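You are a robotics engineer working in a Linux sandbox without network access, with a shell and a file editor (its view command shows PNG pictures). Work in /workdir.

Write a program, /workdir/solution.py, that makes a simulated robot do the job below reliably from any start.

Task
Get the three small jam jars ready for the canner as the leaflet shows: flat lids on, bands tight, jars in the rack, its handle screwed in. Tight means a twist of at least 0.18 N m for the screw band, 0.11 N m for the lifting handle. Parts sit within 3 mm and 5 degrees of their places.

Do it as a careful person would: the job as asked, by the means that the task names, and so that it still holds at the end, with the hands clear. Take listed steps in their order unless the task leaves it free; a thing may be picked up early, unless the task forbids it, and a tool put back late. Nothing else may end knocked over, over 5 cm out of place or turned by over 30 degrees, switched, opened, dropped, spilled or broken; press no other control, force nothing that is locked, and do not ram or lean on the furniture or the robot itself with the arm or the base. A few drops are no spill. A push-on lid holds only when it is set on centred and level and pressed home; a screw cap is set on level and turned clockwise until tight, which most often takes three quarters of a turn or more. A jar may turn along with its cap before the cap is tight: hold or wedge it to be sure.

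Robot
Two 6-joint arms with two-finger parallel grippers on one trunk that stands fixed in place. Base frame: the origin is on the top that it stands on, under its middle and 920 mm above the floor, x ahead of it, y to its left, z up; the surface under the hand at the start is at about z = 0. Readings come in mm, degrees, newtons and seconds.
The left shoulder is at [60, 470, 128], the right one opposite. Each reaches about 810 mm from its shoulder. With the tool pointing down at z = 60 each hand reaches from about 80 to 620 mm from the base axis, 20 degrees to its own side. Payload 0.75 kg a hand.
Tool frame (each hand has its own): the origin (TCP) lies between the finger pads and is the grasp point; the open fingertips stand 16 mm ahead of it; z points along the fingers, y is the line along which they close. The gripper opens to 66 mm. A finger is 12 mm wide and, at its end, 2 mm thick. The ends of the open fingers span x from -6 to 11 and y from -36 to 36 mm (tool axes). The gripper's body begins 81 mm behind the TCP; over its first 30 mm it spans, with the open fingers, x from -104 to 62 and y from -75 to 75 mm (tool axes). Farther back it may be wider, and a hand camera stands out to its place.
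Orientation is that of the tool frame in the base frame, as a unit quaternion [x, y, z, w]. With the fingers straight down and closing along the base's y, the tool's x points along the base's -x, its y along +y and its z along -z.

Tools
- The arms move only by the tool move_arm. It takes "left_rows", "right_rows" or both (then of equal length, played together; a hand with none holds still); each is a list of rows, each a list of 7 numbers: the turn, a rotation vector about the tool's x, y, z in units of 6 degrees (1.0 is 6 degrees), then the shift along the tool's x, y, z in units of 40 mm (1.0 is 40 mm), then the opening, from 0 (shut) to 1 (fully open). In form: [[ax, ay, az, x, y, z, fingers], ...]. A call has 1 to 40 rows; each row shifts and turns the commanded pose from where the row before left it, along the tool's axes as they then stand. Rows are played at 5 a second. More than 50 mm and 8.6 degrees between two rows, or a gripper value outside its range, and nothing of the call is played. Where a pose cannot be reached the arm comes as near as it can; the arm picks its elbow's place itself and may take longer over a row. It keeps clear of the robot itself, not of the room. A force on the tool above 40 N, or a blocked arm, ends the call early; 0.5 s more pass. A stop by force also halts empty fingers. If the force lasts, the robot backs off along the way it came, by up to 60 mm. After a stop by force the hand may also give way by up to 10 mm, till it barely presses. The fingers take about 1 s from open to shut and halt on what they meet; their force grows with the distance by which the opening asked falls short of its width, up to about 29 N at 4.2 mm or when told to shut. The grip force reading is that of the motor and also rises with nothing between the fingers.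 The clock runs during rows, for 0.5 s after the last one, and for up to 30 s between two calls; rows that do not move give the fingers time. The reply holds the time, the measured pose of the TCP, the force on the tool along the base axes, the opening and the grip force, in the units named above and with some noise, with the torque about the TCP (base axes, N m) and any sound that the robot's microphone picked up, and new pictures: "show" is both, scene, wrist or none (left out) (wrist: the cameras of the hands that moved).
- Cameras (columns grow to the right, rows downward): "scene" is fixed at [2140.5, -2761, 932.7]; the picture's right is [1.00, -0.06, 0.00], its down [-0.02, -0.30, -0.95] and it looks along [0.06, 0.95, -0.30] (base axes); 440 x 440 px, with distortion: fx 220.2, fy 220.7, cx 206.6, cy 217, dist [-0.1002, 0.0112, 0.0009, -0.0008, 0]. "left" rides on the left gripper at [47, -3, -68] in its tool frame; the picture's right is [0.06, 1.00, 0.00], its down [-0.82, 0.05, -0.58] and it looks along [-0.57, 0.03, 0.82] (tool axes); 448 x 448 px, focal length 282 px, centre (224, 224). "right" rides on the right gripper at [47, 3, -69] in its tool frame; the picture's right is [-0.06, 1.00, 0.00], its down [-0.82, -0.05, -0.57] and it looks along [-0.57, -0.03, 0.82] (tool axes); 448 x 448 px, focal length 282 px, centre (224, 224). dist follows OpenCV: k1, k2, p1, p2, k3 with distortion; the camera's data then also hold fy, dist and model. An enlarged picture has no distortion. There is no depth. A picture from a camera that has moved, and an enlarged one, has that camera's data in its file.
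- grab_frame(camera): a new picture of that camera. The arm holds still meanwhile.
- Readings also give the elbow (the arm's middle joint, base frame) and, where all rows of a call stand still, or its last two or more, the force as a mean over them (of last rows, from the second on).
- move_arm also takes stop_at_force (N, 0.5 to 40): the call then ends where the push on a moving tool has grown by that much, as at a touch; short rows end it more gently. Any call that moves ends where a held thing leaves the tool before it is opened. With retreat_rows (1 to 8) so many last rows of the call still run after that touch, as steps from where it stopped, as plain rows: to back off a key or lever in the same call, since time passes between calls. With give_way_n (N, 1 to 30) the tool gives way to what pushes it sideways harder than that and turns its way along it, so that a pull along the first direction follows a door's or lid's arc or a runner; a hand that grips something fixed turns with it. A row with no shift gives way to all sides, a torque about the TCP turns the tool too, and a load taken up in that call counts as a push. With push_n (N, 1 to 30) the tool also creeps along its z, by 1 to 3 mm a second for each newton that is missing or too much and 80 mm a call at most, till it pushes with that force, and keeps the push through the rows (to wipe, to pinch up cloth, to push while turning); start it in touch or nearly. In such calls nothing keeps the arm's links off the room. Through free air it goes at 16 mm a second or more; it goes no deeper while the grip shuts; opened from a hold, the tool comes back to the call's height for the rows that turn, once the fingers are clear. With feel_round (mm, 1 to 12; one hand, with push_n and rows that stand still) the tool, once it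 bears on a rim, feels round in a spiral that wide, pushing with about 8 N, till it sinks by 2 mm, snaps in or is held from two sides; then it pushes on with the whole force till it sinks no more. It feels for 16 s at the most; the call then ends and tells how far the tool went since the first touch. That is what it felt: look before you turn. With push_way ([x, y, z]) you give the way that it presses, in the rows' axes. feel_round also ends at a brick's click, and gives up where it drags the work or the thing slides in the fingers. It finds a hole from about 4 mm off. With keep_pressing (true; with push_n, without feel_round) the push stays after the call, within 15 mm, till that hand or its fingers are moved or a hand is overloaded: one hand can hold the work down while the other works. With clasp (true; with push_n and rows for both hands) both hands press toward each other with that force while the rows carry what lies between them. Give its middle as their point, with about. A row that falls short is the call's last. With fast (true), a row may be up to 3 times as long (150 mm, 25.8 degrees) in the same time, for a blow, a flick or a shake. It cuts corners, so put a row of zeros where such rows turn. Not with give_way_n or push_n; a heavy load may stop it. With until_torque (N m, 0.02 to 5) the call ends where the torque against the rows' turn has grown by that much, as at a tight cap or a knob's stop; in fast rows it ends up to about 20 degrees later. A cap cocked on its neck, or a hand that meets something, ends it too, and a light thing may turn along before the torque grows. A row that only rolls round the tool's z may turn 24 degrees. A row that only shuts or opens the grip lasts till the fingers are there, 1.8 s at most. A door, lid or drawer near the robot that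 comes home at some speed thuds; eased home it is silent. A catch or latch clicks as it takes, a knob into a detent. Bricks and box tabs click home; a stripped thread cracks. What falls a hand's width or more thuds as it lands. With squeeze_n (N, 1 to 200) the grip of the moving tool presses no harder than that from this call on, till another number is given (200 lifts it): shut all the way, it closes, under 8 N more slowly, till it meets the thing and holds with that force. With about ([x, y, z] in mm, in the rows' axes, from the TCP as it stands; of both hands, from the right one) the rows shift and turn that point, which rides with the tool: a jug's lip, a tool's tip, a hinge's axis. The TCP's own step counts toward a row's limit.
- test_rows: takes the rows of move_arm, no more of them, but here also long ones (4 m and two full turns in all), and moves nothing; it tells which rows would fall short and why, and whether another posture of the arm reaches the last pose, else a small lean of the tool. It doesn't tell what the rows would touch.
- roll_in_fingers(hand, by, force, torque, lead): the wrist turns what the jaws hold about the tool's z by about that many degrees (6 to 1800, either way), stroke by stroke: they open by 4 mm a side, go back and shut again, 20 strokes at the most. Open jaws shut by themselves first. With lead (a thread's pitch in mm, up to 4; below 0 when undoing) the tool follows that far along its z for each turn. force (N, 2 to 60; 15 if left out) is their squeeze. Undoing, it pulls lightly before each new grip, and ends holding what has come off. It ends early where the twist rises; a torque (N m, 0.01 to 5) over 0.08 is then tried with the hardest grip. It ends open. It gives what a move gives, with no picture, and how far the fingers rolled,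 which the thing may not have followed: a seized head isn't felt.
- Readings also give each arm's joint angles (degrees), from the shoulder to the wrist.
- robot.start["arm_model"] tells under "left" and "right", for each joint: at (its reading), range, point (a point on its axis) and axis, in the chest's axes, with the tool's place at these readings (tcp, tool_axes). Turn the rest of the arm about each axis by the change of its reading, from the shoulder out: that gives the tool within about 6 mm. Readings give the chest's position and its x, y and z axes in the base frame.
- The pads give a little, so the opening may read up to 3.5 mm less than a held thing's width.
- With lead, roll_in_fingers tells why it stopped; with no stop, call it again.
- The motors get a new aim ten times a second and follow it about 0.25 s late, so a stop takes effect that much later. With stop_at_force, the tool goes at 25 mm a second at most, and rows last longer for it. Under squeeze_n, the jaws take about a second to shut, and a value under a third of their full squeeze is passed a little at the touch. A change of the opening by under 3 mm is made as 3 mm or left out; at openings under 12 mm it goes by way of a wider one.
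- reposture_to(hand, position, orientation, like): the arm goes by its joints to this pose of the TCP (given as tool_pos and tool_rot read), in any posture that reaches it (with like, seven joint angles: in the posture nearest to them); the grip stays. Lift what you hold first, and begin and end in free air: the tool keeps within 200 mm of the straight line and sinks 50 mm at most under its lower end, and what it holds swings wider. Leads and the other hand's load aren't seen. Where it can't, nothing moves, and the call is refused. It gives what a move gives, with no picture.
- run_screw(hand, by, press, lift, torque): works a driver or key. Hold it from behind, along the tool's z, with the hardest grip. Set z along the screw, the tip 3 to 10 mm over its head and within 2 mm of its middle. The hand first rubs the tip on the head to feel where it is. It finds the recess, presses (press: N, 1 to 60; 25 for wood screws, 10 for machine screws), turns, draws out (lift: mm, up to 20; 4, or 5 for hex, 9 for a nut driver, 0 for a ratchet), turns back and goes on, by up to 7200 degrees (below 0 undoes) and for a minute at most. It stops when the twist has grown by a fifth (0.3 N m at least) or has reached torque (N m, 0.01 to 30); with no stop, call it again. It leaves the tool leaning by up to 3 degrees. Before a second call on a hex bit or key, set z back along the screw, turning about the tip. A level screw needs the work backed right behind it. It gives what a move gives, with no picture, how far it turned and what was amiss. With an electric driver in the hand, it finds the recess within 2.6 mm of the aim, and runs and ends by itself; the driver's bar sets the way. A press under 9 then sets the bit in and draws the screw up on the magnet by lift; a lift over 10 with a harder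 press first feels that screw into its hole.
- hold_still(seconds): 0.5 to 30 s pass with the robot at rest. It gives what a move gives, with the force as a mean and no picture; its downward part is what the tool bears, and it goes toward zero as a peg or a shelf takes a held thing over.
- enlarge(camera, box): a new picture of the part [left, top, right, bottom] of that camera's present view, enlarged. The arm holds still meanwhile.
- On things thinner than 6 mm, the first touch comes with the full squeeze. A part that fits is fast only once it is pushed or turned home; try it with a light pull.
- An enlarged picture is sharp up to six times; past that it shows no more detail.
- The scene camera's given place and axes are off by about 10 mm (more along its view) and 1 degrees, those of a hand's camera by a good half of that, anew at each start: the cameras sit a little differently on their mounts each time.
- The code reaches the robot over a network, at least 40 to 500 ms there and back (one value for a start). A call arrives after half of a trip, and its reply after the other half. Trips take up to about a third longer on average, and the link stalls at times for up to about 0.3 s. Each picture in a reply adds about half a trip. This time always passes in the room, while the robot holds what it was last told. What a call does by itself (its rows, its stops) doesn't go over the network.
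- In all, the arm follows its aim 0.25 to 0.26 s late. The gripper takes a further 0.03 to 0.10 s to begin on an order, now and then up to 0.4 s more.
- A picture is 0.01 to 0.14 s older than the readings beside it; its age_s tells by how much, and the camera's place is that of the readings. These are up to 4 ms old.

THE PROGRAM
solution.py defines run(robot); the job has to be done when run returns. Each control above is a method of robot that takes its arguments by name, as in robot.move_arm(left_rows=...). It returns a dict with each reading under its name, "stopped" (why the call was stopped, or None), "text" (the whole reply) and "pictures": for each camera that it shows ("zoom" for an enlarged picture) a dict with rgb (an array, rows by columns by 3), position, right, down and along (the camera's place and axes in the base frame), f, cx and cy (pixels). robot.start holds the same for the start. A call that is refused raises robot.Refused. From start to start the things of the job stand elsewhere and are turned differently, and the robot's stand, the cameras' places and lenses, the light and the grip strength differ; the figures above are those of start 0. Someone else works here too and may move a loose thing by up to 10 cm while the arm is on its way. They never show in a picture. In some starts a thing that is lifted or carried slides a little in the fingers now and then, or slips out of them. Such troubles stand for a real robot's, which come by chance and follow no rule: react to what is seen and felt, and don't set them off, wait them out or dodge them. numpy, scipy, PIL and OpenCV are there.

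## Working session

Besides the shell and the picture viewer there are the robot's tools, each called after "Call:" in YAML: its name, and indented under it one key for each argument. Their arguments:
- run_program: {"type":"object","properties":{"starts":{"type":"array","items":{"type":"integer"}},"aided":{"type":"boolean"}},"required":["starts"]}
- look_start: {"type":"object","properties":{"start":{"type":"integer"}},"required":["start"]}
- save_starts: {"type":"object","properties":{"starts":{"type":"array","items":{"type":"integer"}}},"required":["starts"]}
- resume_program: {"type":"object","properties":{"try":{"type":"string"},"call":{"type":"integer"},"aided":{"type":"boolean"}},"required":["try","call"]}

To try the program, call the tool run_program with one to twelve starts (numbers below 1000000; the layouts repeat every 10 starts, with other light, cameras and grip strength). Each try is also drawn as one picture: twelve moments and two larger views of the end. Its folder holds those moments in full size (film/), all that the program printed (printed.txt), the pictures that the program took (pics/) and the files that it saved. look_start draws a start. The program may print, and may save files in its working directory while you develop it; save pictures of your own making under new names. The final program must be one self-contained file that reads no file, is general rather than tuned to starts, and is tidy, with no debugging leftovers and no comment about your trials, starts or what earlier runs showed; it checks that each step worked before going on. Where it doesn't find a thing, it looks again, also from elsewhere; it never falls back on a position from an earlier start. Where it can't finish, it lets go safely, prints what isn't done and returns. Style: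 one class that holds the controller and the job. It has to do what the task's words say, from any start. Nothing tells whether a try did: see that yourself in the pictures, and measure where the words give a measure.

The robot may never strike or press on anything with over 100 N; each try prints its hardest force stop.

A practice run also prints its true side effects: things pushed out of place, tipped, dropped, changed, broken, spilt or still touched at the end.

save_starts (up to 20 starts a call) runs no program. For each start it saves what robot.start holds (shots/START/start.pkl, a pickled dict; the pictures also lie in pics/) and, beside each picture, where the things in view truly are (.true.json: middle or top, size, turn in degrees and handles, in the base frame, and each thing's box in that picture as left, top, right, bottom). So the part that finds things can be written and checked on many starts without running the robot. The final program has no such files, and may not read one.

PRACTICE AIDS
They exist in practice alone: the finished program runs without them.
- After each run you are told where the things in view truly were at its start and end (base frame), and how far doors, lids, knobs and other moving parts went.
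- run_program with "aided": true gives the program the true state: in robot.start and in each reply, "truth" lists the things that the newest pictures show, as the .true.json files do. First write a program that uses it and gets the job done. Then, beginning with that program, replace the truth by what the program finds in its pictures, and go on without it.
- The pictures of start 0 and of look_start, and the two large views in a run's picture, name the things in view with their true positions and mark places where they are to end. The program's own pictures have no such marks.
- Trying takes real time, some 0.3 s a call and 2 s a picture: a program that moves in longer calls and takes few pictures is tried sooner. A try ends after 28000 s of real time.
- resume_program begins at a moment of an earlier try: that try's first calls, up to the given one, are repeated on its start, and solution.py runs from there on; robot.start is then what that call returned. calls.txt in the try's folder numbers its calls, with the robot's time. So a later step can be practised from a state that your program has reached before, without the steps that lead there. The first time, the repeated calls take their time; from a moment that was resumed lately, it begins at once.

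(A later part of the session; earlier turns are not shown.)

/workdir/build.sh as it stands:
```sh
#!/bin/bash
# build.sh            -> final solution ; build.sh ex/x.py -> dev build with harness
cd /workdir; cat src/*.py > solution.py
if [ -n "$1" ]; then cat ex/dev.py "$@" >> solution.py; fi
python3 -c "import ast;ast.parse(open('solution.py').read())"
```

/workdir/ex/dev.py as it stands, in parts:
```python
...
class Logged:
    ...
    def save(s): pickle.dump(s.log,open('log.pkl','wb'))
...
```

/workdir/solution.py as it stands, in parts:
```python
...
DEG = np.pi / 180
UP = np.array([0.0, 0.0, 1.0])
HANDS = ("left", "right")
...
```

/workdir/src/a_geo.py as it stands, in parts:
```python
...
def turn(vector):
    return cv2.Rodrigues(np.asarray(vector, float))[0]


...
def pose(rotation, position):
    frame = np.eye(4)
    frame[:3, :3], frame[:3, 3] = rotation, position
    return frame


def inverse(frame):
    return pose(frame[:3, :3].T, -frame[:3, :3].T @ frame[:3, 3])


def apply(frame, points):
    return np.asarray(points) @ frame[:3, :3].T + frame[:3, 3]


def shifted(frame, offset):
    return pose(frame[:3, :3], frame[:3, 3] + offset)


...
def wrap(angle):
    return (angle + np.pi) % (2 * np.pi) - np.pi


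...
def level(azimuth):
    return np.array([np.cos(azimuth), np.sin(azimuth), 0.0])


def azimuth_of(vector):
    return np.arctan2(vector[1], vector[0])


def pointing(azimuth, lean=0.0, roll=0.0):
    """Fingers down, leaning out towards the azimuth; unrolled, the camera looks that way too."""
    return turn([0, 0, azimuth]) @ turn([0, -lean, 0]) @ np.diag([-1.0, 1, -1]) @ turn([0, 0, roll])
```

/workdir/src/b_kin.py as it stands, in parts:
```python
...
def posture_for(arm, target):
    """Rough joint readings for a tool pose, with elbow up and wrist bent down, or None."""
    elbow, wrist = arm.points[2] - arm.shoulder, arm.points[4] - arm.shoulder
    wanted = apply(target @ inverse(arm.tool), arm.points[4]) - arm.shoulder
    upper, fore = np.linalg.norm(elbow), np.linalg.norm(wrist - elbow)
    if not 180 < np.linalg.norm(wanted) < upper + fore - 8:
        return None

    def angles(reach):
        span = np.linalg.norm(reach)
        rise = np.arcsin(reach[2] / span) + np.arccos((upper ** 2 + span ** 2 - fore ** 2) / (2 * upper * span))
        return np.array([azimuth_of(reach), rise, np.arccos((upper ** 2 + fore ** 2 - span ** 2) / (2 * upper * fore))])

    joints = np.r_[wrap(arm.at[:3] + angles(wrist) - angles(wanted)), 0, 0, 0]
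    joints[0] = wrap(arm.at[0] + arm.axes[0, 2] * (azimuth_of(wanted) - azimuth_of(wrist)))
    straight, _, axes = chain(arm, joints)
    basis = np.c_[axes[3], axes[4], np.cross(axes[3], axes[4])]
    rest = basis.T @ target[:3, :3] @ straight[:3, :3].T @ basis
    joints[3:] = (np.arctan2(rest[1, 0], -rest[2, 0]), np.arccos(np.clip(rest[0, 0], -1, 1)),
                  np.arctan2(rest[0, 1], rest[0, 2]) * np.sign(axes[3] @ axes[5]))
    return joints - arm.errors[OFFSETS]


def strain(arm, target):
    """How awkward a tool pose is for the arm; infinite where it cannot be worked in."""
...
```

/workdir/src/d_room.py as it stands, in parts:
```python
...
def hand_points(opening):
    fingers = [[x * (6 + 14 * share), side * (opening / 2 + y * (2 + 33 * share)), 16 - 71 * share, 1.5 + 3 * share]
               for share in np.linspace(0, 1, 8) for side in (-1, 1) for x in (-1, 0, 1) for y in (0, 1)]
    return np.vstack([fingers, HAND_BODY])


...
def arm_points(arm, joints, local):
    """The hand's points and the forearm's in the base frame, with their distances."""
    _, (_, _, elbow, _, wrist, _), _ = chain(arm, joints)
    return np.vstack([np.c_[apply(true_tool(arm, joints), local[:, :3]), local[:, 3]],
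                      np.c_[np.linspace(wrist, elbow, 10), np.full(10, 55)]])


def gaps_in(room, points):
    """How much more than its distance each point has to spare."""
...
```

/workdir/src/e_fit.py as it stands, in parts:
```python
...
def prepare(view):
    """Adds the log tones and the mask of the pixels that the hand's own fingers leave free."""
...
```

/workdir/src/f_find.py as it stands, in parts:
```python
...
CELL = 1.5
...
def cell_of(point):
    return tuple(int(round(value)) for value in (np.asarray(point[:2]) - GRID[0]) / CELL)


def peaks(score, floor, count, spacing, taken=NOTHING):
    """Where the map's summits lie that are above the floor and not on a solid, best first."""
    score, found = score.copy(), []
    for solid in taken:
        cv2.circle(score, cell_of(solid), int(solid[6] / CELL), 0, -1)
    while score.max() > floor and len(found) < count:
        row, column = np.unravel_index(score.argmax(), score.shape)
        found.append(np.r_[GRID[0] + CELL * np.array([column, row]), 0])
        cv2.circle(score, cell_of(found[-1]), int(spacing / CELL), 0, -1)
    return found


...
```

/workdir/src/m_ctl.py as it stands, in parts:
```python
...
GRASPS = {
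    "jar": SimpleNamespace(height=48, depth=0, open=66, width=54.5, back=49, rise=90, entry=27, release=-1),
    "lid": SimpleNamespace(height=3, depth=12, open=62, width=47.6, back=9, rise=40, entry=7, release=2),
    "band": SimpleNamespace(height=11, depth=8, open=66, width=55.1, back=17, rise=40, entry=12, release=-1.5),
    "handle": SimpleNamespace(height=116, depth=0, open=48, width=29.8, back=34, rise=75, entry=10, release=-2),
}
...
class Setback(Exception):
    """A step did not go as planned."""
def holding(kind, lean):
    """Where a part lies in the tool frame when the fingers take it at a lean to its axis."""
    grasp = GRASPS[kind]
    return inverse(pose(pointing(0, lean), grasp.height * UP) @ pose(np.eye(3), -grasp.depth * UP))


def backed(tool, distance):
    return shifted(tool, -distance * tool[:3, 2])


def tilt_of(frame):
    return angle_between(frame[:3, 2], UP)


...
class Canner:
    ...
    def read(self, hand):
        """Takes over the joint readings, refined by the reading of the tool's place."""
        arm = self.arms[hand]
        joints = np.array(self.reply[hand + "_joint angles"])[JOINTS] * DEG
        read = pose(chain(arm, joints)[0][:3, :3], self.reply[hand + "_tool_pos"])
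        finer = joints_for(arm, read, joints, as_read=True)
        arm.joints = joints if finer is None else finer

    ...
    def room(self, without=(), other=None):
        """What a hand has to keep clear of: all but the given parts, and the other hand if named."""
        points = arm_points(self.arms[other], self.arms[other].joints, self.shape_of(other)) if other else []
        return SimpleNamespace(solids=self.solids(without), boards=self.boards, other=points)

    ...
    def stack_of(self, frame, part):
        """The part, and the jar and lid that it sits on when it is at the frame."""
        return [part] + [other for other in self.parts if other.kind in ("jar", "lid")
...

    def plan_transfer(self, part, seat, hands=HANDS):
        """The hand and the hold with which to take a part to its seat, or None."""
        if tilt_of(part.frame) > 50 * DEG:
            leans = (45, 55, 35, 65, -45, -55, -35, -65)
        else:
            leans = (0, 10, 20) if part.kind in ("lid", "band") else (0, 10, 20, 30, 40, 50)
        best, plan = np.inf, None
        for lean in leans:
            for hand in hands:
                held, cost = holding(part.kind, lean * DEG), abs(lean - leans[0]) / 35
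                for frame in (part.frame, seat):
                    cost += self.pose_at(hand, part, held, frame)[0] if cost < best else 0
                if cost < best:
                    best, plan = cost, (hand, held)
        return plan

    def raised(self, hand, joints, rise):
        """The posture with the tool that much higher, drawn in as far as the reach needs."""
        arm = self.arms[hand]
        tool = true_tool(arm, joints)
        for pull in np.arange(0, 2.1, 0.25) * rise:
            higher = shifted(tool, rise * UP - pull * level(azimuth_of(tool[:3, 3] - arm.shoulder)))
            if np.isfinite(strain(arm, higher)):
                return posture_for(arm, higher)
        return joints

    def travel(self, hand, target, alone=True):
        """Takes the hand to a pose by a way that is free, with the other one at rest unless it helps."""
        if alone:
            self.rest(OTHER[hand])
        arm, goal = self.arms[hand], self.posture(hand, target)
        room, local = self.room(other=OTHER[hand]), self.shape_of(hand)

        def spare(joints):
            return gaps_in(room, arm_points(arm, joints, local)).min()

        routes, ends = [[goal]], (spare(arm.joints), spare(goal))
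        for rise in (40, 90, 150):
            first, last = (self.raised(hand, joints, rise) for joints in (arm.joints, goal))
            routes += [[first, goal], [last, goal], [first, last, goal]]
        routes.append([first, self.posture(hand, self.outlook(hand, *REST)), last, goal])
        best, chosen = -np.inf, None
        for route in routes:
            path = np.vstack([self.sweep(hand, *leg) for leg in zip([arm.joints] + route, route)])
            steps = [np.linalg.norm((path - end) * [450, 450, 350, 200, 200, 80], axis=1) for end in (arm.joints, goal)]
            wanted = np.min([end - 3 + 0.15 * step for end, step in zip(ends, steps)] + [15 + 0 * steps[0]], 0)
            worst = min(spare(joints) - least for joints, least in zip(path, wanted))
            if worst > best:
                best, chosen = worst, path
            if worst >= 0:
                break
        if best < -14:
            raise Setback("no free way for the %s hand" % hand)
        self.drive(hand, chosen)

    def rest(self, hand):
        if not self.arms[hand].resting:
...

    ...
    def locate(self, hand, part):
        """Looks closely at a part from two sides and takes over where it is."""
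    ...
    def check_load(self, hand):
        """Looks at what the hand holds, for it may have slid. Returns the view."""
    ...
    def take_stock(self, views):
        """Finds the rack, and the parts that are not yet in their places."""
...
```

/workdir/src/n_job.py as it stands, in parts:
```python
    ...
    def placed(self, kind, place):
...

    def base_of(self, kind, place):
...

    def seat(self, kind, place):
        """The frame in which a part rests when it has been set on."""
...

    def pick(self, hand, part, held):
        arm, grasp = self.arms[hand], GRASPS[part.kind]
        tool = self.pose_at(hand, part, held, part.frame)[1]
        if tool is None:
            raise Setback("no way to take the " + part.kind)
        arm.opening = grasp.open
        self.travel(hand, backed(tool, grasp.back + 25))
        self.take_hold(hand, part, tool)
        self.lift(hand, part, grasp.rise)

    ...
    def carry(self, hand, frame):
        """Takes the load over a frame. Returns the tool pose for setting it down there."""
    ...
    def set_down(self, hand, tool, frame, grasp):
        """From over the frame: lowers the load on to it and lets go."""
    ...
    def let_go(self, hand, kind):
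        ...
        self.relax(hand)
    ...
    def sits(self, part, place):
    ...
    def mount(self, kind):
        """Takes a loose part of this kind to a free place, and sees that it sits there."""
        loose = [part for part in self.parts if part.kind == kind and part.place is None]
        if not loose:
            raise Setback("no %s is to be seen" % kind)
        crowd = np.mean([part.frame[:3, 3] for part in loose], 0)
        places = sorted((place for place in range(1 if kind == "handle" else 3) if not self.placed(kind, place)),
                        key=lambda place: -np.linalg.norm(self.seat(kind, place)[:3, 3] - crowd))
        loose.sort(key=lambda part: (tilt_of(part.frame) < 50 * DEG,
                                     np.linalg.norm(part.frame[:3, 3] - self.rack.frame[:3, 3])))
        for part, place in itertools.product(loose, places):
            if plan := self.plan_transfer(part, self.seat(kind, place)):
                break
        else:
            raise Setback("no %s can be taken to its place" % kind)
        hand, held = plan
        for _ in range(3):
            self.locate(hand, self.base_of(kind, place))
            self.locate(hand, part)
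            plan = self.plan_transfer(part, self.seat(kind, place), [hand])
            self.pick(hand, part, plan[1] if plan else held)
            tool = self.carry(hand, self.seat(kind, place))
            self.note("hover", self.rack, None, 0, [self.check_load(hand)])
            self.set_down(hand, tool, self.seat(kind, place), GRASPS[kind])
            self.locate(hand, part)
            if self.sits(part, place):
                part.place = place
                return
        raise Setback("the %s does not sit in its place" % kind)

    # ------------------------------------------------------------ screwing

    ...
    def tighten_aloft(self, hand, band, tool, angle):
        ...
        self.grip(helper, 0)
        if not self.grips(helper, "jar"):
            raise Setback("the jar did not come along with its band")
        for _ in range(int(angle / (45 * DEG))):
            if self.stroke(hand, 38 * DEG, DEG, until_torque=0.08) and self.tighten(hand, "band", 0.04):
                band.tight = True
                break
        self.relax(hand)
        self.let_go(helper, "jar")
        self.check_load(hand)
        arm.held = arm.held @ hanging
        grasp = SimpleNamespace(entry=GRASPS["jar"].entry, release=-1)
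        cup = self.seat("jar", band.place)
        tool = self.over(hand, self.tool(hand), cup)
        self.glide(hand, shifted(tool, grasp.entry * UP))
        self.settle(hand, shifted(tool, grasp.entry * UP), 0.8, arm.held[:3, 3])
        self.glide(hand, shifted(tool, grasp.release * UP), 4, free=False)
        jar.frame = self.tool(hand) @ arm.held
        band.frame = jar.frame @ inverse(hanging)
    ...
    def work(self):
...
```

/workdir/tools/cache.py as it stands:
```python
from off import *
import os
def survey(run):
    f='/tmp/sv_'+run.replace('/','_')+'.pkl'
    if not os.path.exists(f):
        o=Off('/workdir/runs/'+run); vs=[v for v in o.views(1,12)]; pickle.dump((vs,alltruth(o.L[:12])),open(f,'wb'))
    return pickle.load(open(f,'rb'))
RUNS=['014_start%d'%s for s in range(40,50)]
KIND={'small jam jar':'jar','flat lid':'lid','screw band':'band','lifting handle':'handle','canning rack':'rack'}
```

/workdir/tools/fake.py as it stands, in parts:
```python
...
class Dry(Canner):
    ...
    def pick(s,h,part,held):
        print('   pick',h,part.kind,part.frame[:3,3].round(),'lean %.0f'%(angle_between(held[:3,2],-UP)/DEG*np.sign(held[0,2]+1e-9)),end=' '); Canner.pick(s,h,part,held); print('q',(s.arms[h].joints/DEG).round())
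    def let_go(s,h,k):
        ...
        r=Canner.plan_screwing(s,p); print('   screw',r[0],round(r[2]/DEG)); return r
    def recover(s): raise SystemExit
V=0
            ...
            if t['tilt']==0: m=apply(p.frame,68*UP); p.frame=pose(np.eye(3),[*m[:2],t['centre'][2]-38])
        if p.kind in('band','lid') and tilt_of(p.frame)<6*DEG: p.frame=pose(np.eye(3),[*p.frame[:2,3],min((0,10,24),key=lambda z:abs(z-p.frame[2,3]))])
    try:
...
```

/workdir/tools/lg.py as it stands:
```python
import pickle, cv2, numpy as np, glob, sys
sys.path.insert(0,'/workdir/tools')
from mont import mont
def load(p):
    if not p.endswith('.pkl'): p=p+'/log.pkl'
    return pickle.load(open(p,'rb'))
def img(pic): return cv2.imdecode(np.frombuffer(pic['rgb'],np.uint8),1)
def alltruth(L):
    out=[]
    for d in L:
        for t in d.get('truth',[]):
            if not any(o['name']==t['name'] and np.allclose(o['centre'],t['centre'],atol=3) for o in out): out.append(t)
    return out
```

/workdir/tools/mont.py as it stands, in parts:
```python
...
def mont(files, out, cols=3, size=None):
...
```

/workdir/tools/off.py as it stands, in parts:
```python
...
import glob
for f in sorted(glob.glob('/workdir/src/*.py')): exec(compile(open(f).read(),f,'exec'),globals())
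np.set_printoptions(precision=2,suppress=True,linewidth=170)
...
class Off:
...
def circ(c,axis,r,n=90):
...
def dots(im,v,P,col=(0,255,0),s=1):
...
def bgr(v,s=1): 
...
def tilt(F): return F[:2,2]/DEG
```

```bash
cd /workdir/tools; python3 - <<'E'
s=open('off.py').read()
s=s.replace("for f in sorted(glob.glob('/workdir/src/*.py')): exec(compile(open(f).read(),f,'exec'),globals())","import os\n_src=''.join(open(f).read() for f in sorted(glob.glob('/workdir/src/*.py'))); _f='/tmp/all%d.py'%os.getpid(); open(_f,'w').write(_src); exec(compile(_src,_f,'exec'),globals())")
open('off.py','w').write(s)
E
export OMP_NUM_THREADS=1; (python3 fake.py 46 > /tmp/a.txt 2>&1 &  python3 fake.py 49 > /tmp/b.txt 2>&1; wait); cat /tmp/a.txt /tmp/b.txt
```

```text
== 46
[(array([130., 170.]), array([242., 189.])), (array([ 159., -246.]), array([202., 200.]))]
   pick right jar [290. -19.   0.] lean 0 q [64. 32. 61. -1. 87.  2.]
   pick right jar [ 123. -287.   10.] lean 0 q [ 72. -29. 133.  -1.  76.  30.]
Traceback (most recent call last):
  File "/workdir/tools/fake.py", line 43, in <module>
    while st:=c.undone(): st[0][1](st[0][2])
                          ~~~~~~~~^^^^^^^^^^
  File "/tmp/all3660.py", line 1338, in mount
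    raise Setback("no %s can be taken to its place" % kind)
off.Setback: no jar can be taken to its place

rows 504 calls 35 pics 18 cpu 17
== 49
[(array([221., 196.]), array([203., 199.])), (array([ 254., -257.]), array([192., 240.]))]
   pick left jar [ 90. 181.  25.] lean 55 q [116.  -8. 127. -35.  73. 118.]
   pick left jar [263. 230.  10.] lean -10 q [ 46. -12. 119.   6.  67. -34.]
   pick left jar [186. 293.  10.] lean 0 q [ 55. -25. 130.  -1.  77.  -4.]
   pick right lid [ 259. -208.   24.] lean 0 q [ 53.   2. 118.   0.  62.   0.]
   pick right lid [ 343. -216.   24.] lean 0 q [ 42.  10. 106.   0.  65.  -1.]
   pick right lid [ 174. -199.   24.] lean 0 q [ 67.  -4. 125.   0.  61.   5.]
   pick right band [ 401. -318.    0.] lean 0 q [  24.   11.  109.    0.   61. -118.]
   screw left 320
      let go right [262.  13. 166.] q [  45.   35.   83.   81.   87. -120.]
   pick right band [ 182. -342.   10.] lean 0 q [ 47. -26. 147.   0.  60.   4.]
   screw right 320
      let go left [333. -31. 146.] q [  43.   35.   88.   91.   70. -120.]
   pick right band [ 268. -392.    0.] lean 0 q [ 21. -15. 140.   0.  56. -32.]
   screw right 320
      let go left [259. -70. 166.] q [  50.   42.   70.   82.   83. -109.]
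   pick left handle [244. 131.  10.] lean -10 q [61. -2. 97.  0. 76. -3.]
   screw right 320
rows 4001 calls 273 pics 116 cpu 33
```

```bash
cd /workdir/tools; cat > t5.py <<'E'
from cache import *
vs,T=survey('014_start46'); ims=[]
for k in (1,3,13,15):
    v=vs[k]; im=bgr(v); im=(255*(im/255.)**.5).astype(np.uint8)
    for r,z in((105,0),(105,25),(65,25),(65,190)): dots(im,v,circ([60,-470,z],UP,r,120))
    ims.append(im)
f=cv2.imread(sorted(glob.glob('../runs/014_start46/film/*'))[-1]); print(f.shape, sorted(glob.glob('../runs/014_start46/film/*'))[-3:])
f=(255*(f/255.)**.6).astype(np.uint8)
mont(ims,'../v/b.png',2); a=cv2.imread('../v/b.png'); f=cv2.resize(f,(int(f.shape[1]*a.shape[0]/f.shape[0]),a.shape[0])); cv2.imwrite('../v/a.png',np.hstack([a,f]))
E
python3 t5.py
```

```text
(400, 640, 3) ['../runs/014_start46/film/09_57s.png', '../runs/014_start46/film/10_57s.png', '../runs/014_start46/film/11_57s.png']
```

View /workdir/v/a.png

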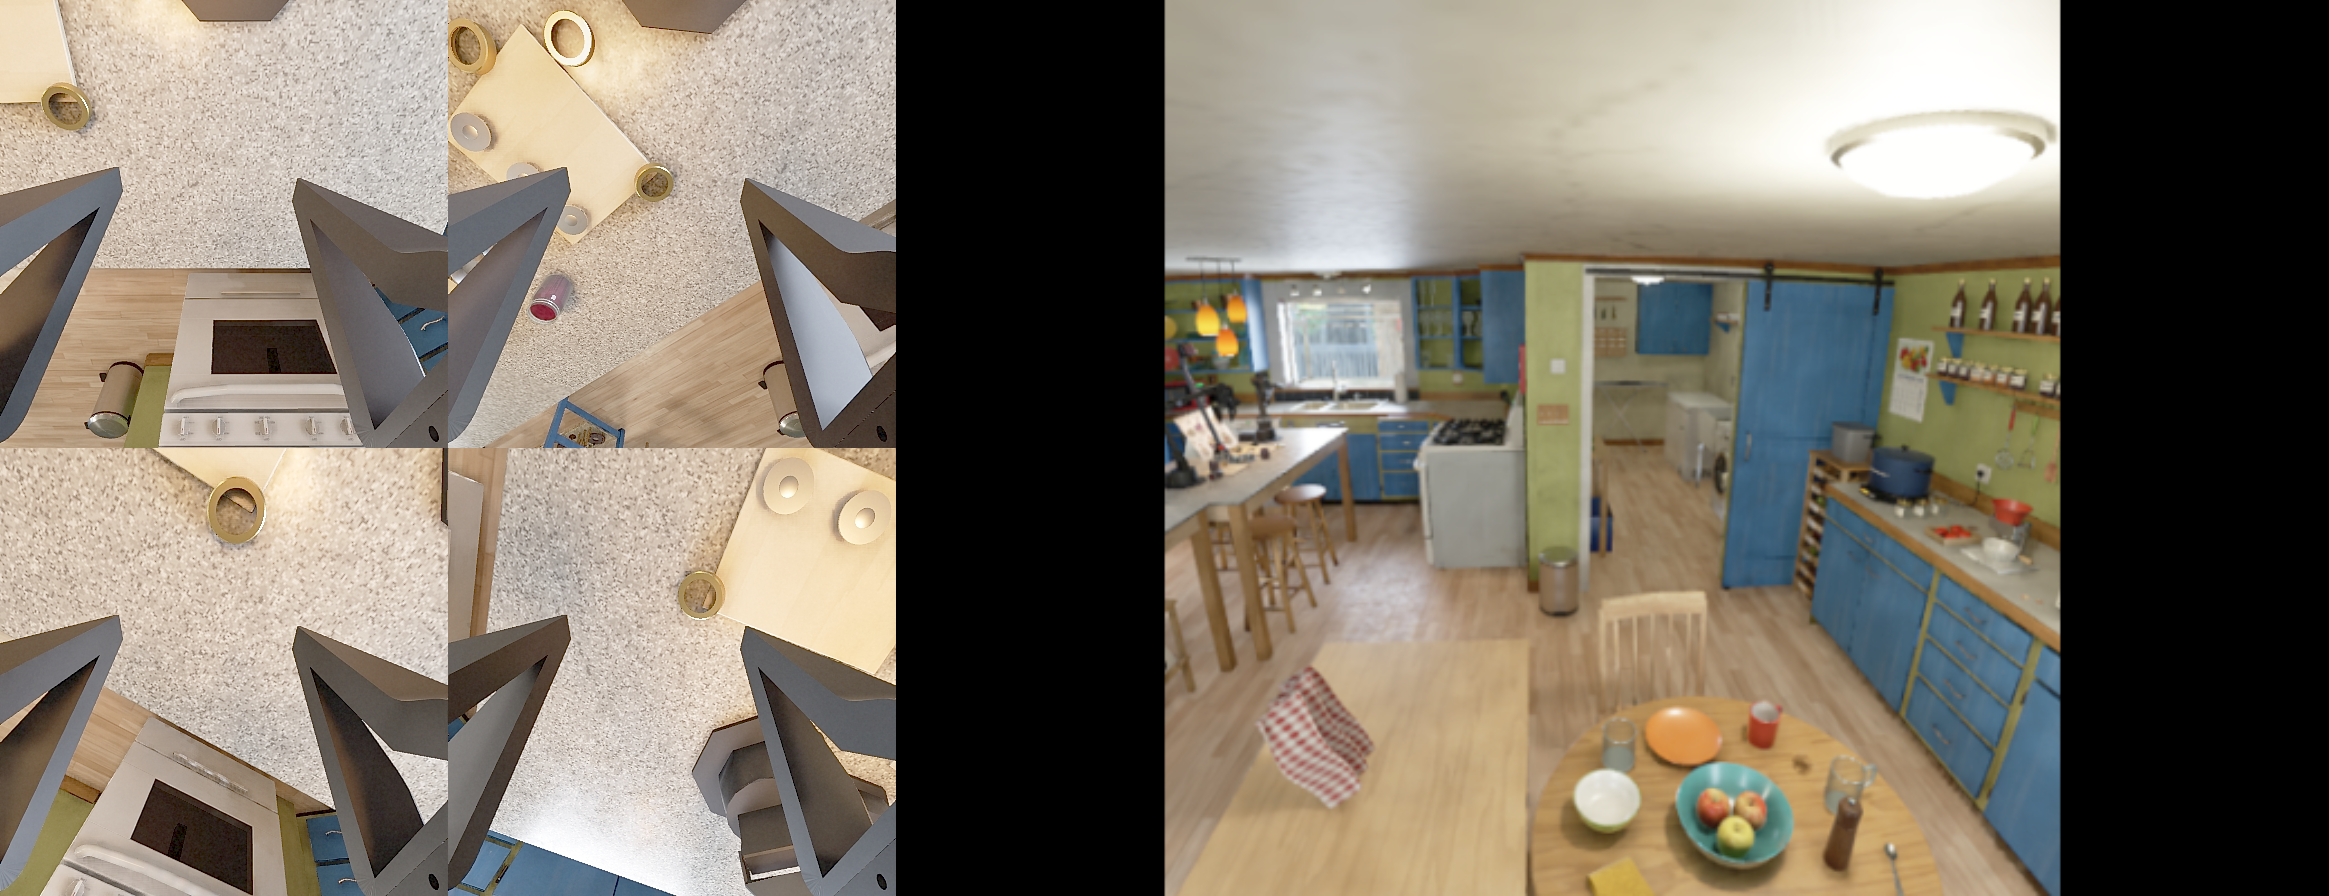

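```bash
cd /workdir/tools; cat > t5.py <<'E'
from cache import *
vs,T=survey('014_start46'); ims=[]
vs=[v for v in vs if v.hand=='right']
for k in (0,1,7):
    v=vs[k]; im=bgr(v); im=(255*(im/255.)**.45).astype(np.uint8)
    for r,z in((105,0),(105,20),(50,20),(50,70),(50,160)): dots(im,v,circ([60,-470,z],UP,r,120))
    ims.append(im)
mont(ims,'../v/a.png',3)
print([t for t in T if t['name']=='small jam jar'])
E
python3 t5.py
```

```text
[{'name': 'small jam jar', 'centre': [205.0, -414.0, 28.0], 'size': [56.0, 56.0, 76.0], 'yaw': 173.0, 'tilt': 90, 'foot_top_z': [-3.0, 59.0]}, {'name': 'small jam jar', 'centre': [125.0, -286.0, 48.0], 'size': [56.0, 56.0, 76.0], 'yaw': 90.0, 'tilt': 0, 'foot_top_z': [10.0, 86.0]}, {'name': 'small jam jar', 'centre': [290.0, -15.0, 38.0], 'size': [56.0, 56.0, 76.0], 'yaw': -79.0, 'tilt': 0, 'foot_top_z': [0.0, 76.0]}]
```

View /workdir/v/a.png

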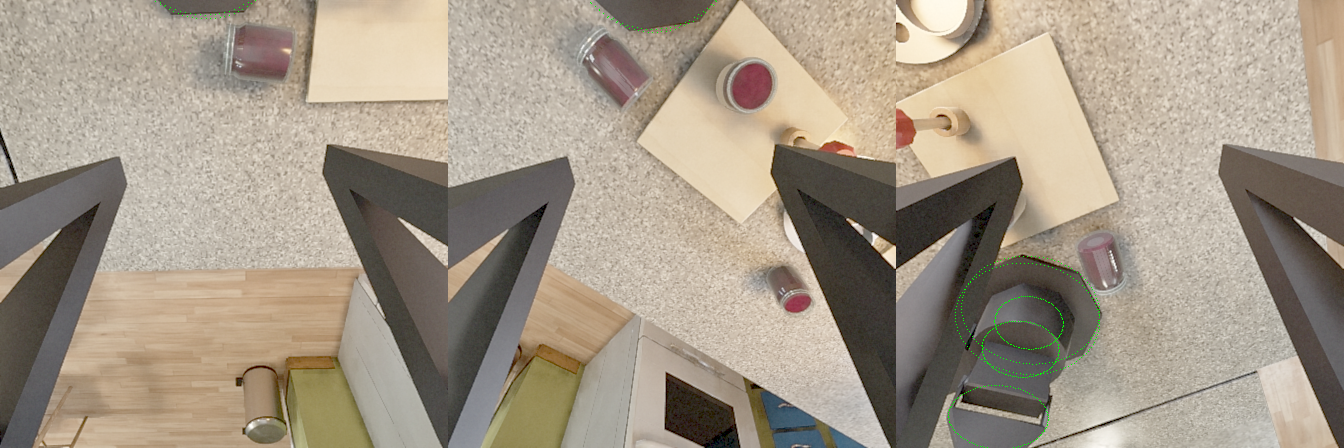

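```bash
cd /workdir; sed -i 's/"arm foot": .*/"arm foot": [(0, 0, 0, 105, 15), (0, 0, 0, 62, 80), (0, 0, 80, 54, 100)],/' src/d_room.py; sed -i 's/if not 180 < np.linalg.norm(wanted)/if not 150 < np.linalg.norm(wanted)/' src/b_kin.py
cd tools; sed -i "s/np.sign(held\[0,2\]+1e-9)/-np.sign(held[0,2]-1e-9)/; s/end=' '); Canner.pick(s,h,part,held); print('q',(s.arms\[h\].joints\/DEG).round())/end=' '); Canner.pick(s,h,part,held); print('q',(s.arms[h].joints\/DEG).round()) if part.kind in('jar','handle') else None/" fake.py
export OMP_NUM_THREADS=1; (python3 fake.py 46 40 41 42 43 > /tmp/a.txt 2>&1 &  python3 fake.py 44 45 47 48 > /tmp/b.txt 2>&1; wait); cat /tmp/a.txt /tmp/b.txt | sed 's/  */ /g; s/pick //g; s/\. / /g; s/\.\]/]/g' | grep -v array | cut -c1-200
```

```text
== 46
 right jar [ 206 -375 30] lean 65 q [-14 -33 145 24 81 78]
 right jar [290 -19 0] lean 0 q [64 32 61 -1 87 2]
 right jar [ 123 -287 10] lean 0 q [ 72 -29 133 -1 76 30]
 left lid [132 119 24] lean 10 left lid [217 119 24] lean 0 left lid [ 47 118 24] lean 0 left band [-11 197 5] lean 20 screw right 320
 let go left [175 -87 146] q [ 58 42 73 83 82 -115]
 left band [256 251 6] lean 0 screw left 240
 let go right [103 -45 167] q [ 58 25 100 74 94 -129]
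 left band [ 59 293 0] lean 0 screw right 320
 let go left [175 -4 146] q [ 53 34 89 78 91 -124]
 right handle [ 125 -187 10] lean 0 q [ 78 -12 109 -1 84 1]
 screw right 320
rows 4418 calls 272 pics 116 cpu 36
== 40
 right jar [ 19 -193 0] lean 0 q [ 96 -12 121 6 72 -3]
 right jar [ 156 -288 10] lean 0 q [ 59 -28 132 6 76 10]
Traceback (most recent call last):
 File "/workdir/tools/fake.py", line 43, in <module>
 while st:=c.undone(): st[0][1](st[0][2])
 ~~~~~~~~^^^^^^^^^^
 File "/tmp/all3727.py", line 1338, in mount
 raise Setback("no %s can be taken to its place" % kind)
off.Setback: no jar can be taken to its place

rows 529 calls 35 pics 18 cpu 16
== 41
 left jar [265 193 10] lean 20 q [ 41 2 105 23 78 -113]
 left jar [ 82 172 0] lean 20 q [ 97 -5 116 -16 75 113]
 left jar [185 233 10] lean 0 q [ 61 -15 121 3 72 1]
 right lid [ 251 -232 24] lean 0 right lid [ 335 -232 24] lean 0 right lid [ 166 -232 24] lean 0 right band [ 342 -308 10] lean 0 screw right 320
 ~~~~~~~~~~~~~~~~~~^^^^^^^^^^^^^^^^^^^^^^^^^
 File "/tmp/all3727.py", line 1485, in tighten_aloft
 self.travel(helper, backed(side, 90), alone=False)
 ~~~~~~~~~~~^^^^^^^^^^^^^^^^^^^^^^^^^^^^^^^^^^^^^^^
 File "/tmp/all3727.py", line 1073, in travel
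 raise Setback("no free way for the %s hand" % hand)
off.Setback: no free way for the left hand

rows 1764 calls 132 pics 66 cpu 24
== 42
 right jar [ 132 -271 10] lean 0 q [ 68 -27 132 4 78 31]
 right jar [ 33 -249 0] lean 0 q [ 95 -24 132 4 75 9]
 right jar [ 217 -362 0] lean 0 q [ 32 -31 136 4 77 -5]
 left lid [185 129 24] lean 0 left lid [101 142 24] lean 0 left lid [ 17 156 24] lean 0 left band [-13 233 10] lean 0 screw right 320
 let go left [171 -70 145] q [ 57 40 78 86 82 -115]
 left band [205 304 0] lean 0 screw left 230
 let go right [ 98 -29 167] q [ 56 23 103 82 92 -125]
 left band [ 26 333 0] lean 0 screw left 320
 let go right [170 14 145] q [ 52 36 84 81 95 -120]
 right handle [ 130 -173 10] lean 0 q [ 75 -10 107 4 87 4]
 screw right 320
rows 4096 calls 272 pics 116 cpu 33
== 43
 left jar [271 190 10] lean 20 q [ 44 -2 111 18 68 -84]
 left jar [ 87 158 0] lean 20 q [ 74 -4 115 18 73 -103]
 left jar [243 272 3] lean 0 q [ 40 -21 129 8 64 -55]
 right lid [ 284 -275 24] lean 0 right lid [ 199 -278 24] lean 0 right lid [ 369 -272 24] lean 0 right band [ 406 -112 0] lean 0 screw right 320
 let go left [240 -26 186] q [ 50 38 74 76 91 -112]
 right band [ 185 -355 10] lean 0 screw right 320
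 let go left [310 -70 146] q [ 49 39 81 89 66 -117]
 right band [ 420 -450 0] lean 20 screw right 320
 let go left [ 236 -109 166] q [ 56 47 60 80 79 -105]
 left handle [272 90 10] lean 20 q [ 60 2 95 2 63 -13]
 screw right 320
rows 4063 calls 271 pics 116 cpu 31
== 44
 left jar [246 182 10] lean 20 q [ 46 -0 108 19 75 -98]
 left jar [70 91 4] lean 30 q [ 82 1 107 16 64 -71]
 left jar [260 263 6] lean 0 q [ 40 -20 128 6 61 -33]
 right lid [ 319 -236 24] lean 0 right lid [ 236 -255 24] lean 0 right lid [ 154 -275 24] lean 0 right band [ 215 -347 10] lean 0 screw right 320
 let go left [242 -28 186] q [ 48 39 72 77 93 -110]
 right band [ 309 -387 10] lean 0 screw right 320
 let go left [314 -69 146] q [ 47 41 77 87 71 -114]
Traceback (most recent call last):
 File "/workdir/tools/fake.py", line 43, in <module>
 while st:=c.undone(): st[0][1](st[0][2])
 ~~~~~~~~^^^^^^^^^^
 File "/tmp/all3728.py", line 1338, in mount
 raise Setback("no %s can be taken to its place" % kind)
off.Setback: no band can be taken to its place

rows 2790 calls 194 pics 86 cpu 28
== 45
 right jar [126 -47 0] lean 0 q [ 81 15 87 2 79 -29]
 left jar [247 186 10] lean 20 q [ 45 -5 114 21 70 -81]
 left jar [ 95 129 4] lean 0 q [ 91 -4 112 -11 71 64]
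 right lid [ 262 -237 24] lean 0 right lid [ 177 -237 24] lean 0 right lid [ 347 -238 24] lean 0 right band [ 406 -143 0] lean 0 screw right 320
 let go left [239 -30 185] q [ 48 33 81 81 87 -114]
 right band [ 366 -419 0] lean 0 screw right 320
 let go left [311 -72 145] q [ 47 39 79 90 70 -116]
Traceback (most recent call last):
 File "/workdir/tools/fake.py", line 43, in <module>
 while st:=c.undone(): st[0][1](st[0][2])
 ~~~~~~~~^^^^^^^^^^
 File "/tmp/all3728.py", line 1338, in mount
 raise Setback("no %s can be taken to its place" % kind)
off.Setback: no band can be taken to its place

rows 2718 calls 195 pics 86 cpu 29
== 47
 right jar [ 322 -104 0] lean 0 q [54 19 81 0 82 4]
 right jar [ 158 -277 10] lean 0 q [ 63 -25 130 0 77 23]
 right jar [ 277 -357 5] lean 0 q [ 14 -22 130 15 72 -83]
 left lid [101 144 24] lean 10 left lid [181 171 24] lean 0 left lid [262 198 24] lean 0 left band [ 15 204 4] lean 10 screw right 320
 let go left [178 -74 146] q [ 58 45 69 78 88 -112]
 left band [264 282 10] lean 0 screw left 230
 let go right [105 -33 167] q [ 58 27 96 75 97 -126]
Traceback (most recent call last):
 File "/workdir/tools/fake.py", line 43, in <module>
 while st:=c.undone(): st[0][1](st[0][2])
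 ~~~~~~~~^^^^^^^^^^
 File "/tmp/all3728.py", line 1338, in mount
 raise Setback("no %s can be taken to its place" % kind)
off.Setback: no band can be taken to its place

rows 2915 calls 196 pics 86 cpu 28
== 48
 right jar [106 -33 0] lean 0 q [83 16 85 2 80 56]
 left jar [273 184 10] lean 20 q [ 59 -9 117 -10 56 46]
 left jar [ 77 189 0] lean 0 q [ 85 -13 121 5 71 -4]
 right lid [ 258 -232 24] lean 0 right lid [ 173 -233 24] lean 0 right lid [ 343 -232 24] lean 0 right band [ 258 -327 10] lean 0 screw right 320
 let go left [212 -34 165] q [ 50 37 79 84 88 -117]
 right band [ 212 -412 0] lean 0 screw right 320
 let go left [286 -73 165] q [ 47 37 79 93 71 -115]
 right band [ 385 -417 0] lean 0 screw right 320
 let go left [ 215 -117 165] q [ 55 45 62 88 78 -107]
 left handle [277 84 10] lean 20 q [62 3 93 -2 64 21]
 screw right 320
rows 3960 calls 272 pics 116 cpu 33
```

```bash
cd /workdir/tools; cat >> off.py <<'E'
def why(c,hand,part,lean,frame,step=30):
    held=holding(part.kind,lean*DEG); room=c.room(c.stack_of(frame,part)); a=c.arms[hand]; local=hand_points(GRASPS[part.kind].open); g=GRASPS[part.kind]
    print('why',hand,part.kind,lean,frame[:3,3],tilt(frame))
    for spin in azimuth_of(frame[2,:2])+np.arange(0,360,step)*DEG:
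        tool=frame@pose(turn(spin*UP),np.zeros(3))@inverse(held); out=[]
        for T in(tool,backed(tool,g.back+25),shifted(tool,g.rise*UP)):
            q=posture_for(a,T)
            if q is None: out.append('reach'); continue
            if np.isinf(strain(a,T)): out.append('lim%s'%(q/DEG).round()); continue
            P=arm_points(a,q,local); P[:len(local),:3]=apply(T,local[:,:3]); gp=gaps_in(room,P); k=gp.argmin()
            out.append('%.1f@%s/%s'%(gp[k],local[k,:3].round() if k<len(local) else 'arm',P[k,:3].round()) if gp[k]<0 else 'ok%.0f'%gp[k])
        print('  %.0f'%(wrap(spin)/DEG),*out)
E
cat > t6.py <<'E'
from cache import *
for run,kind,xy,hand in(('40','jar',(327,-220),'right'),('44','band',(194,-454),'right'),('45','band',(125,-348),'right'),('47','band',(127,323),'left')):
    vs,T=survey('014_start'+run); o=Off('../runs/014_start'+run); c=o.c
    for v in vs: prepare(v)
    c.take_stock(vs); p=min(c.parts,key=lambda p:np.linalg.norm(p.frame[:2,3]-xy)); print(run,p.kind,[q.kind[0] for q in c.parts]); why(c,hand,p,0,p.frame,60)
E
python3 t6.py | sed 's/  */ /g; s/\. / /g; s/\.\]/]/g'
```

```text
40 jar ['r', 'l', 'l', 'b', 'h', 'l', 'b', 'b', 'j', 'j', 'j']
why right jar 0 [ 157.22 -287.93 9.77] [-0.83 -0.37]
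 24 -1.6@[-32 75 -75]/[ 154 -207 133] ok31 ok39
 84 ok7 ok68 ok71
 144 ok9 ok43 ok49
 -156 -1.6@[ 32 -75 -75]/[ 154 -207 133] ok31 ok39
 -96 ok9 ok50 ok64
 -36 ok14 ok43 ok49
44 band ['r', 'l', 'l', 'l', 'b', 'h', 'b', 'b', 'j', 'j', 'j']
why right band 0 [ 186.89 -456.73 -0.39] [-0.43 -1.15]
 69 -15.9@[ 32 75 -100]/[ 105 -463 118] -16.4@[ 32 75 -100]/[ 104 -463 160] -15.9@[ 32 75 -100]/[ 105 -463 158]
 129 -12.0@[ -32 75 -100]/[ 108 -482 118] -12.1@[ -32 75 -100]/[ 107 -483 160] -12.0@[ -32 75 -100]/[ 108 -482 158]
 -171 lim[ 3 -30 162 5 46 174] lim[ 3 -38 156 5 60 174] lim[ 3 -38 156 5 59 175]
 -111 -15.9@[ -32 -75 -100]/[ 105 -463 118] -16.4@[ -32 -75 -100]/[ 104 -463 160] -15.9@[ -32 -75 -100]/[ 105 -463 158]
 -51 -12.0@[ 32 -75 -100]/[ 108 -482 118] -12.1@[ 32 -75 -100]/[ 107 -483 160] -12.0@[ 32 -75 -100]/[ 108 -482 158]
 9 -7.0@[ 66 8 -62]/[ 120 -461 80] -1.5@[ 66 8 -111]/[ 119 -463 171] -1.1@[ 66 8 -111]/[ 119 -462 169]
45 band ['r', 'b', 'l', 'b', 'l', 'l', 'h', 'j', 'j', 'b', 'j']
why right band 0 [ 130.15 -350.58 1.31] [2.63 2.27]
 -139 -26.2@[-104 50 -95]/[ 89 -452 121] -23.7@[-104 50 -95]/[ 91 -450 163] -25.6@[-104 50 -95]/[ 89 -452 161]
 -79 -20.8@[ 6 35 16]/[ 163 -338 2] -10.9@[-104 -50 -95]/[ 108 -456 163] -13.3@[-104 -50 -95]/[ 106 -457 161]
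 -19 -12.6@[-6 35 16]/[ 147 -319 2] ok7 ok5
 41 -16.7@[ -6 -33 16]/[ 156 -372 4] ok14 ok12
 101 -20.8@[ -6 -35 16]/[ 163 -338 2] ok19 ok17
 161 -12.6@[ 6 -35 16]/[ 147 -319 2] ok7 ok5
47 band ['r', 'h', 'b', 'b', 'l', 'b', 'l', 'l', 'j', 'j', 'j']
why left band 0 [129.24 320.08 5.95] [-5 13.17]
 -69 reach -2.5@[ 66 -8 -111]/[ 84 416 156] ok8
 -9 reach -9.8@[ 32 75 -100]/[ 96 434 142] -0.2@[ 32 75 -100]/[100 424 141]
 51 reach -14.3@[ -32 75 -100]/[ 78 427 142] -4.0@[ -32 75 -100]/[ 82 417 141]
 111 reach lim[ 64 -46 160 -0 52 174] lim[ 64 -42 159 -0 49 174]
 171 reach -11.5@[ -68 -50 -125]/[ 55 421 167] -5.2@[ -68 -50 -140]/[ 57 415 181]
 -129 reach -14.3@[ 32 -75 -100]/[ 78 427 142] -4.0@[ 32 -75 -100]/[ 82 417 141]
```

```bash
cd /workdir; python3 - <<'E'
s=open('src/f_find.py').read()
s=s.replace("cv2.circle(score, cell_of(solid), int(solid[6] / CELL), 0, -1)","cv2.circle(score, cell_of(solid), int((solid[6] + 18) / CELL), 0, -1)")
open('src/f_find.py','w').write(s)
s=open('src/m_ctl.py').read()
s=s.replace('''    return inverse(pose(pointing(0, lean), grasp.height * UP) @ pose(np.eye(3), -grasp.depth * UP))''','''    height = grasp.height + (4 * abs(np.sin(lean)) if grasp.depth else 0)    # the fingertips' corners dip
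    return inverse(pose(pointing(0, lean), height * UP) @ pose(np.eye(3), -grasp.depth * UP))''')
s=s.replace('''            leans = (0, 10, 20) if part.kind in ("lid", "band") else (0, 10, 20, 30, 40, 50)''','''            leans = (0, 10, -10, 20, -20, 30, -30, 40, 50)[:{"lid": 5, "band": 7}.get(part.kind)]''')
s=s.replace('''            if worst > best:
                best, chosen = worst, path''','''            self.note("route", None, None, worst, [], (route, path, wanted, room, local))
            if worst > best:
                best, chosen = worst, path''')
open('src/m_ctl.py','w').write(s)
s=open('tools/fake.py').read()
s=s.replace("    def recover","""    def travel(s,h,*a,**k):
        s.rt=[]
        try: Canner.travel(s,h,*a,**k)
        except Setback:
            print('goal',a[0][:3,3],a[0][:3,2])
            for w,(route,path,wanted,room,local) in s.rt:
                G=[(gaps_in(room,P:=arm_points(s.arms[h],q,local)),P) for q in path]; i=np.argmin([g.min()-x for (g,P),x in zip(G,wanted)]); g,P=G[i]; j=g.argmin()
                print('   route',len(route),'%.0f'%w,i,len(path),local[j,:3].round() if j<len(local) else 'arm',P[j,:3].round())
            raise
    def note(s,what,p,f,sc,v,x=None):
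        if what=='route': s.rt.append((sc,x))
    def recover""")
s=s.replace("        if p.kind in('band','lid')","""        if p.kind=='band' and run=='45' and p.frame[0,3]<150: p.frame=pose(turn(15*DEG*level(135*DEG)*-1),[*p.frame[:2,3],7.5]); print(tilt(p.frame))
        if p.kind in('band','lid')""")
open('tools/fake.py','w').write(s)
E
cd tools; export OMP_NUM_THREADS=1; (python3 fake.py 40 41 > /tmp/a.txt 2>&1 &  python3 fake.py 44 45 47 > /tmp/b.txt 2>&1; wait); cat /tmp/a.txt /tmp/b.txt | sed 's/  */ /g; s/pick //g; s/\. / /g; s/\.\]/]/g' | grep -v 'array\|let go\| lid \|File\|~~' | cut -c1-200
```

```text
== 40
 right jar [ 19 -193 0] lean 0 q [ 96 -12 121 6 72 -3]
 right jar [ 325 -221 0] lean 0 q [ 40 3 103 6 74 2]
 right jar [ 156 -288 10] lean 0 q [ 59 -28 132 6 76 10]
 left band [-23 263 0] lean 0 screw left 230
 left band [192 323 5] lean 0 screw left 320
 right handle [ 143 -188 10] lean 0 q [ 71 -13 109 6 83 3]
 screw right 320
rows 4109 calls 272 pics 116 cpu 37
== 41
 left jar [265 193 10] lean 20 q [ 41 2 105 23 78 -113]
 left jar [ 82 172 0] lean 20 q [ 97 -5 116 -16 75 113]
 left jar [185 233 10] lean 0 q [ 61 -15 121 3 72 1]
goal [156.44 10.96 161.01] [ 0.9 -0.4 -0.17]
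 route 1 -26 22 31 [-104 -50 -95] [196 14 302]
 route 2 -27 23 33 [ -86 -50 -110] [205 24 303]
 route 2 -25 20 32 [-68 -50 -95] [220 37 302]
 route 3 -25 23 34 [-50 -50 -95] [186 26 291]
 route 2 -26 28 37 [ -86 -50 -110] [170 10 303]
 route 2 -26 22 35 [-16 -75 -75] [162 -0 280]
 route 3 -29 25 39 [-104 -50 -95] [212 19 391]
 route 2 -26 24 33 [-104 -50 -95] [196 14 302]
 route 2 -24 20 37 [-104 -50 -95] [208 22 419]
 route 3 -24 22 39 [-104 -50 -95] [208 22 419]
 route 4 -24 24 41 [-104 -50 -95] [208 22 419]
 try: Canner.travel(s,h,*a,**k)
 raise Setback("no free way for the %s hand" % hand)
off.Setback: no free way for the left hand

rows 1764 calls 132 pics 66 cpu 27
== 44
 left jar [246 182 10] lean 20 q [ 46 -0 108 19 75 -98]
 left jar [70 91 4] lean -20 q [ 86 5 101 6 72 109]
 left jar [260 263 6] lean 0 q [ 40 -20 128 6 61 -33]
 right band [ 309 -387 10] lean 0 screw right 320
 right band [ 187 -457 0] lean -10 screw right 320
 right handle [230 83 10] lean 20 q [73 33 49 2 77 7]
 screw right 320
rows 4050 calls 269 pics 116 cpu 35
== 45
[-10.49 -10.49]
 right jar [126 -47 0] lean 0 q [ 81 15 87 2 79 -29]
 left jar [247 186 10] lean 20 q [ 45 -5 114 21 70 -81]
 left jar [ 95 129 4] lean 0 q [ 91 -4 112 -11 71 64]
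 right band [ 130 -351 8] lean -20 screw right 320
 right band [ 366 -419 0] lean 0 screw right 320
 right handle [242 85 10] lean 20 q [72 35 44 1 82 3]
 screw right 320
rows 3896 calls 270 pics 116 cpu 35
== 47
 right jar [ 322 -104 0] lean 0 q [54 19 81 0 82 4]
 right jar [ 158 -277 10] lean 0 q [ 63 -25 130 0 77 23]
 right jar [ 277 -357 5] lean 0 q [ 14 -22 130 15 72 -83]
 left band [264 282 10] lean 0 screw left 230
 left band [129 320 6] lean -10 screw left 320
 right handle [ 159 -177 10] lean 0 q [ 71 -9 105 1 85 2]
 screw right 320
rows 4118 calls 272 pics 116 cpu 32
```

```bash
cd /workdir; python3 - <<'E'
s=open('src/m_ctl.py').read()
s=s.replace('''        for rise in (40, 90, 150):
            first, last = (self.raised(hand, joints, rise) for joints in (arm.joints, goal))
''','''        for rise, outwards in ((40, 0), (90, 0), (0, 25), (40, 25), (90, 25), (150, 0)):
            first, last = (self.raised(hand, joints, rise) - np.eye(6)[0] * outwards * DEG
                           for joints in (arm.joints, goal))
''')
s=s.replace('''            self.note("route", None, None, worst, [], (route, path, wanted, room, local))\n''','')
s=s.replace('''        if best < -14:
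''','''        self.note("route", None, None, best, [], len(chosen))
        if best < -14:
''')
s=s.replace("for pull in np.arange(0, 2.1, 0.25) * rise:","for pull in np.arange(0, 2.1, 0.25) * rise:")
open('src/m_ctl.py','w').write(s)
s=open('src/n_job.py').read()
s=s.replace('''        self.let_go(helper, "jar")
''','''        self.let_go(helper, "jar")
        self.rest(helper)
''')
old=s[s.index('        crowd = np.mean('):s.index('    # ------------------------------------------------------------ screwing')]
new='''        crowd = np.mean([part.frame[:3, 3] for part in loose], 0)
        places = sorted((place for place in range(1 if kind == "handle" else 3) if not self.placed(kind, place)),
                        key=lambda place: -np.linalg.norm(self.seat(kind, place)[:3, 3] - crowd))
        part = min(loose, key=lambda part: (tilt_of(part.frame) < 50 * DEG,
                                            np.linalg.norm(part.frame[:3, 3] - self.rack.frame[:3, 3])))
        self.locate(self.nearest_hand(part), part)
        for _ in range(3):
            for place in places:
                if plan := self.plan_transfer(part, self.seat(kind, place)):
                    break
            else:
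                raise Setback("the %s cannot be taken to its place" % kind)
            hand, held = plan
            self.locate(hand, self.base_of(kind, place))
            self.pick(hand, part, held)
            tool = self.carry(hand, self.seat(kind, place))
            self.note("hover", self.rack, None, 0, [self.check_load(hand)])
            self.set_down(hand, tool, self.seat(kind, place), GRASPS[kind])
            self.locate(hand, part)
            if self.sits(part, place):
                part.place = place
                return
        raise Setback("the %s does not sit in its place" % kind)

'''
s=s.replace(old,new)
s=s.replace('''    def pick(self''','''    def nearest_hand(self, part):
        return min(HANDS, key=lambda hand: np.linalg.norm(part.frame[:3, 3] - self.arms[hand].shoulder))

    def pick(self''')
open('src/n_job.py','w').write(s)
s=open('tools/fake.py').read()
i=s.index("    def travel(s"); j=s.index("    def recover")
s=s[:i]+"""    def note(s,what,p,f,sc,v,x=None):
        if what=='route' and sc<0: print('      route %.0f'%sc)
"""+s[j:]
open('tools/fake.py','w').write(s)
E
cat > ex/full.py <<'E'
class Dev(Canner):
    notes=[]; out=[]
    def view_of(s,h,p):
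        v=Canner.view_of(s,h,p); v.n=len(s.robot.log)-1; return v
    def note(s,what,part,frame,score,views,extra=None):
        R=s.robot
        s.notes.append(dict(what=what,n=len(R.log)-1,kind=part and part.kind,guess=part and part.frame,frame=frame,score=score,views=[(v.n,v.hand) for v in views],extra=extra,
            screens=s.screens(part) if part else None,parts=[(p.kind,p.frame,p.place) for p in s.parts],boards=s.boards))
    def recover(s):
        import traceback; s.note('setback',None,None,0,[],traceback.format_exc()); s.nrec=getattr(s,'nrec',0)+1
        print('  at call',len(s.robot.log)-1,[l.split()[-1] for l in traceback.format_exc().split('\n') if l.startswith('  File')][1:])
        if s.nrec>MAXREC: raise SystemExit
        Canner.recover(s)
MAXREC=2
def run(robot):
    R=Logged(robot); c=Dev(R); R.owner=c
    try: c.work()
    except SystemExit: pass
    finally: R.save(); pickle.dump(c.notes,open('notes.pkl','wb'))
E
sed -i "s/^            if r.get('stopped') and 'stop_at_force'.*$//" ex/dev.py
cd tools; python3 fake.py 41 | sed 's/  */ /g; s/pick //g; s/\. / /g; s/\.\]/]/g' | grep -v 'array\|let go\| lid \|File\|~~' | cut -c1-200; cd ..; ./build.sh ex/full.py; df -h . | tail -1; du -sh runs
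```

```text
== 41
 left jar [265 193 10] lean 20 q [ 41 2 105 23 78 -113]
 left jar [ 82 172 0] lean 20 q [ 97 -5 116 -16 75 113]
 left jar [185 233 10] lean 0 q [ 61 -15 121 3 72 1]
 route -24
 self.travel(helper, backed(side, 90), alone=False)
 raise Setback("no free way for the %s hand" % hand)
off.Setback: no free way for the left hand

rows 1817 calls 132 pics 66 cpu 24
/dev/vda        252G  2.4G   79G   3% /
925M	runs
```

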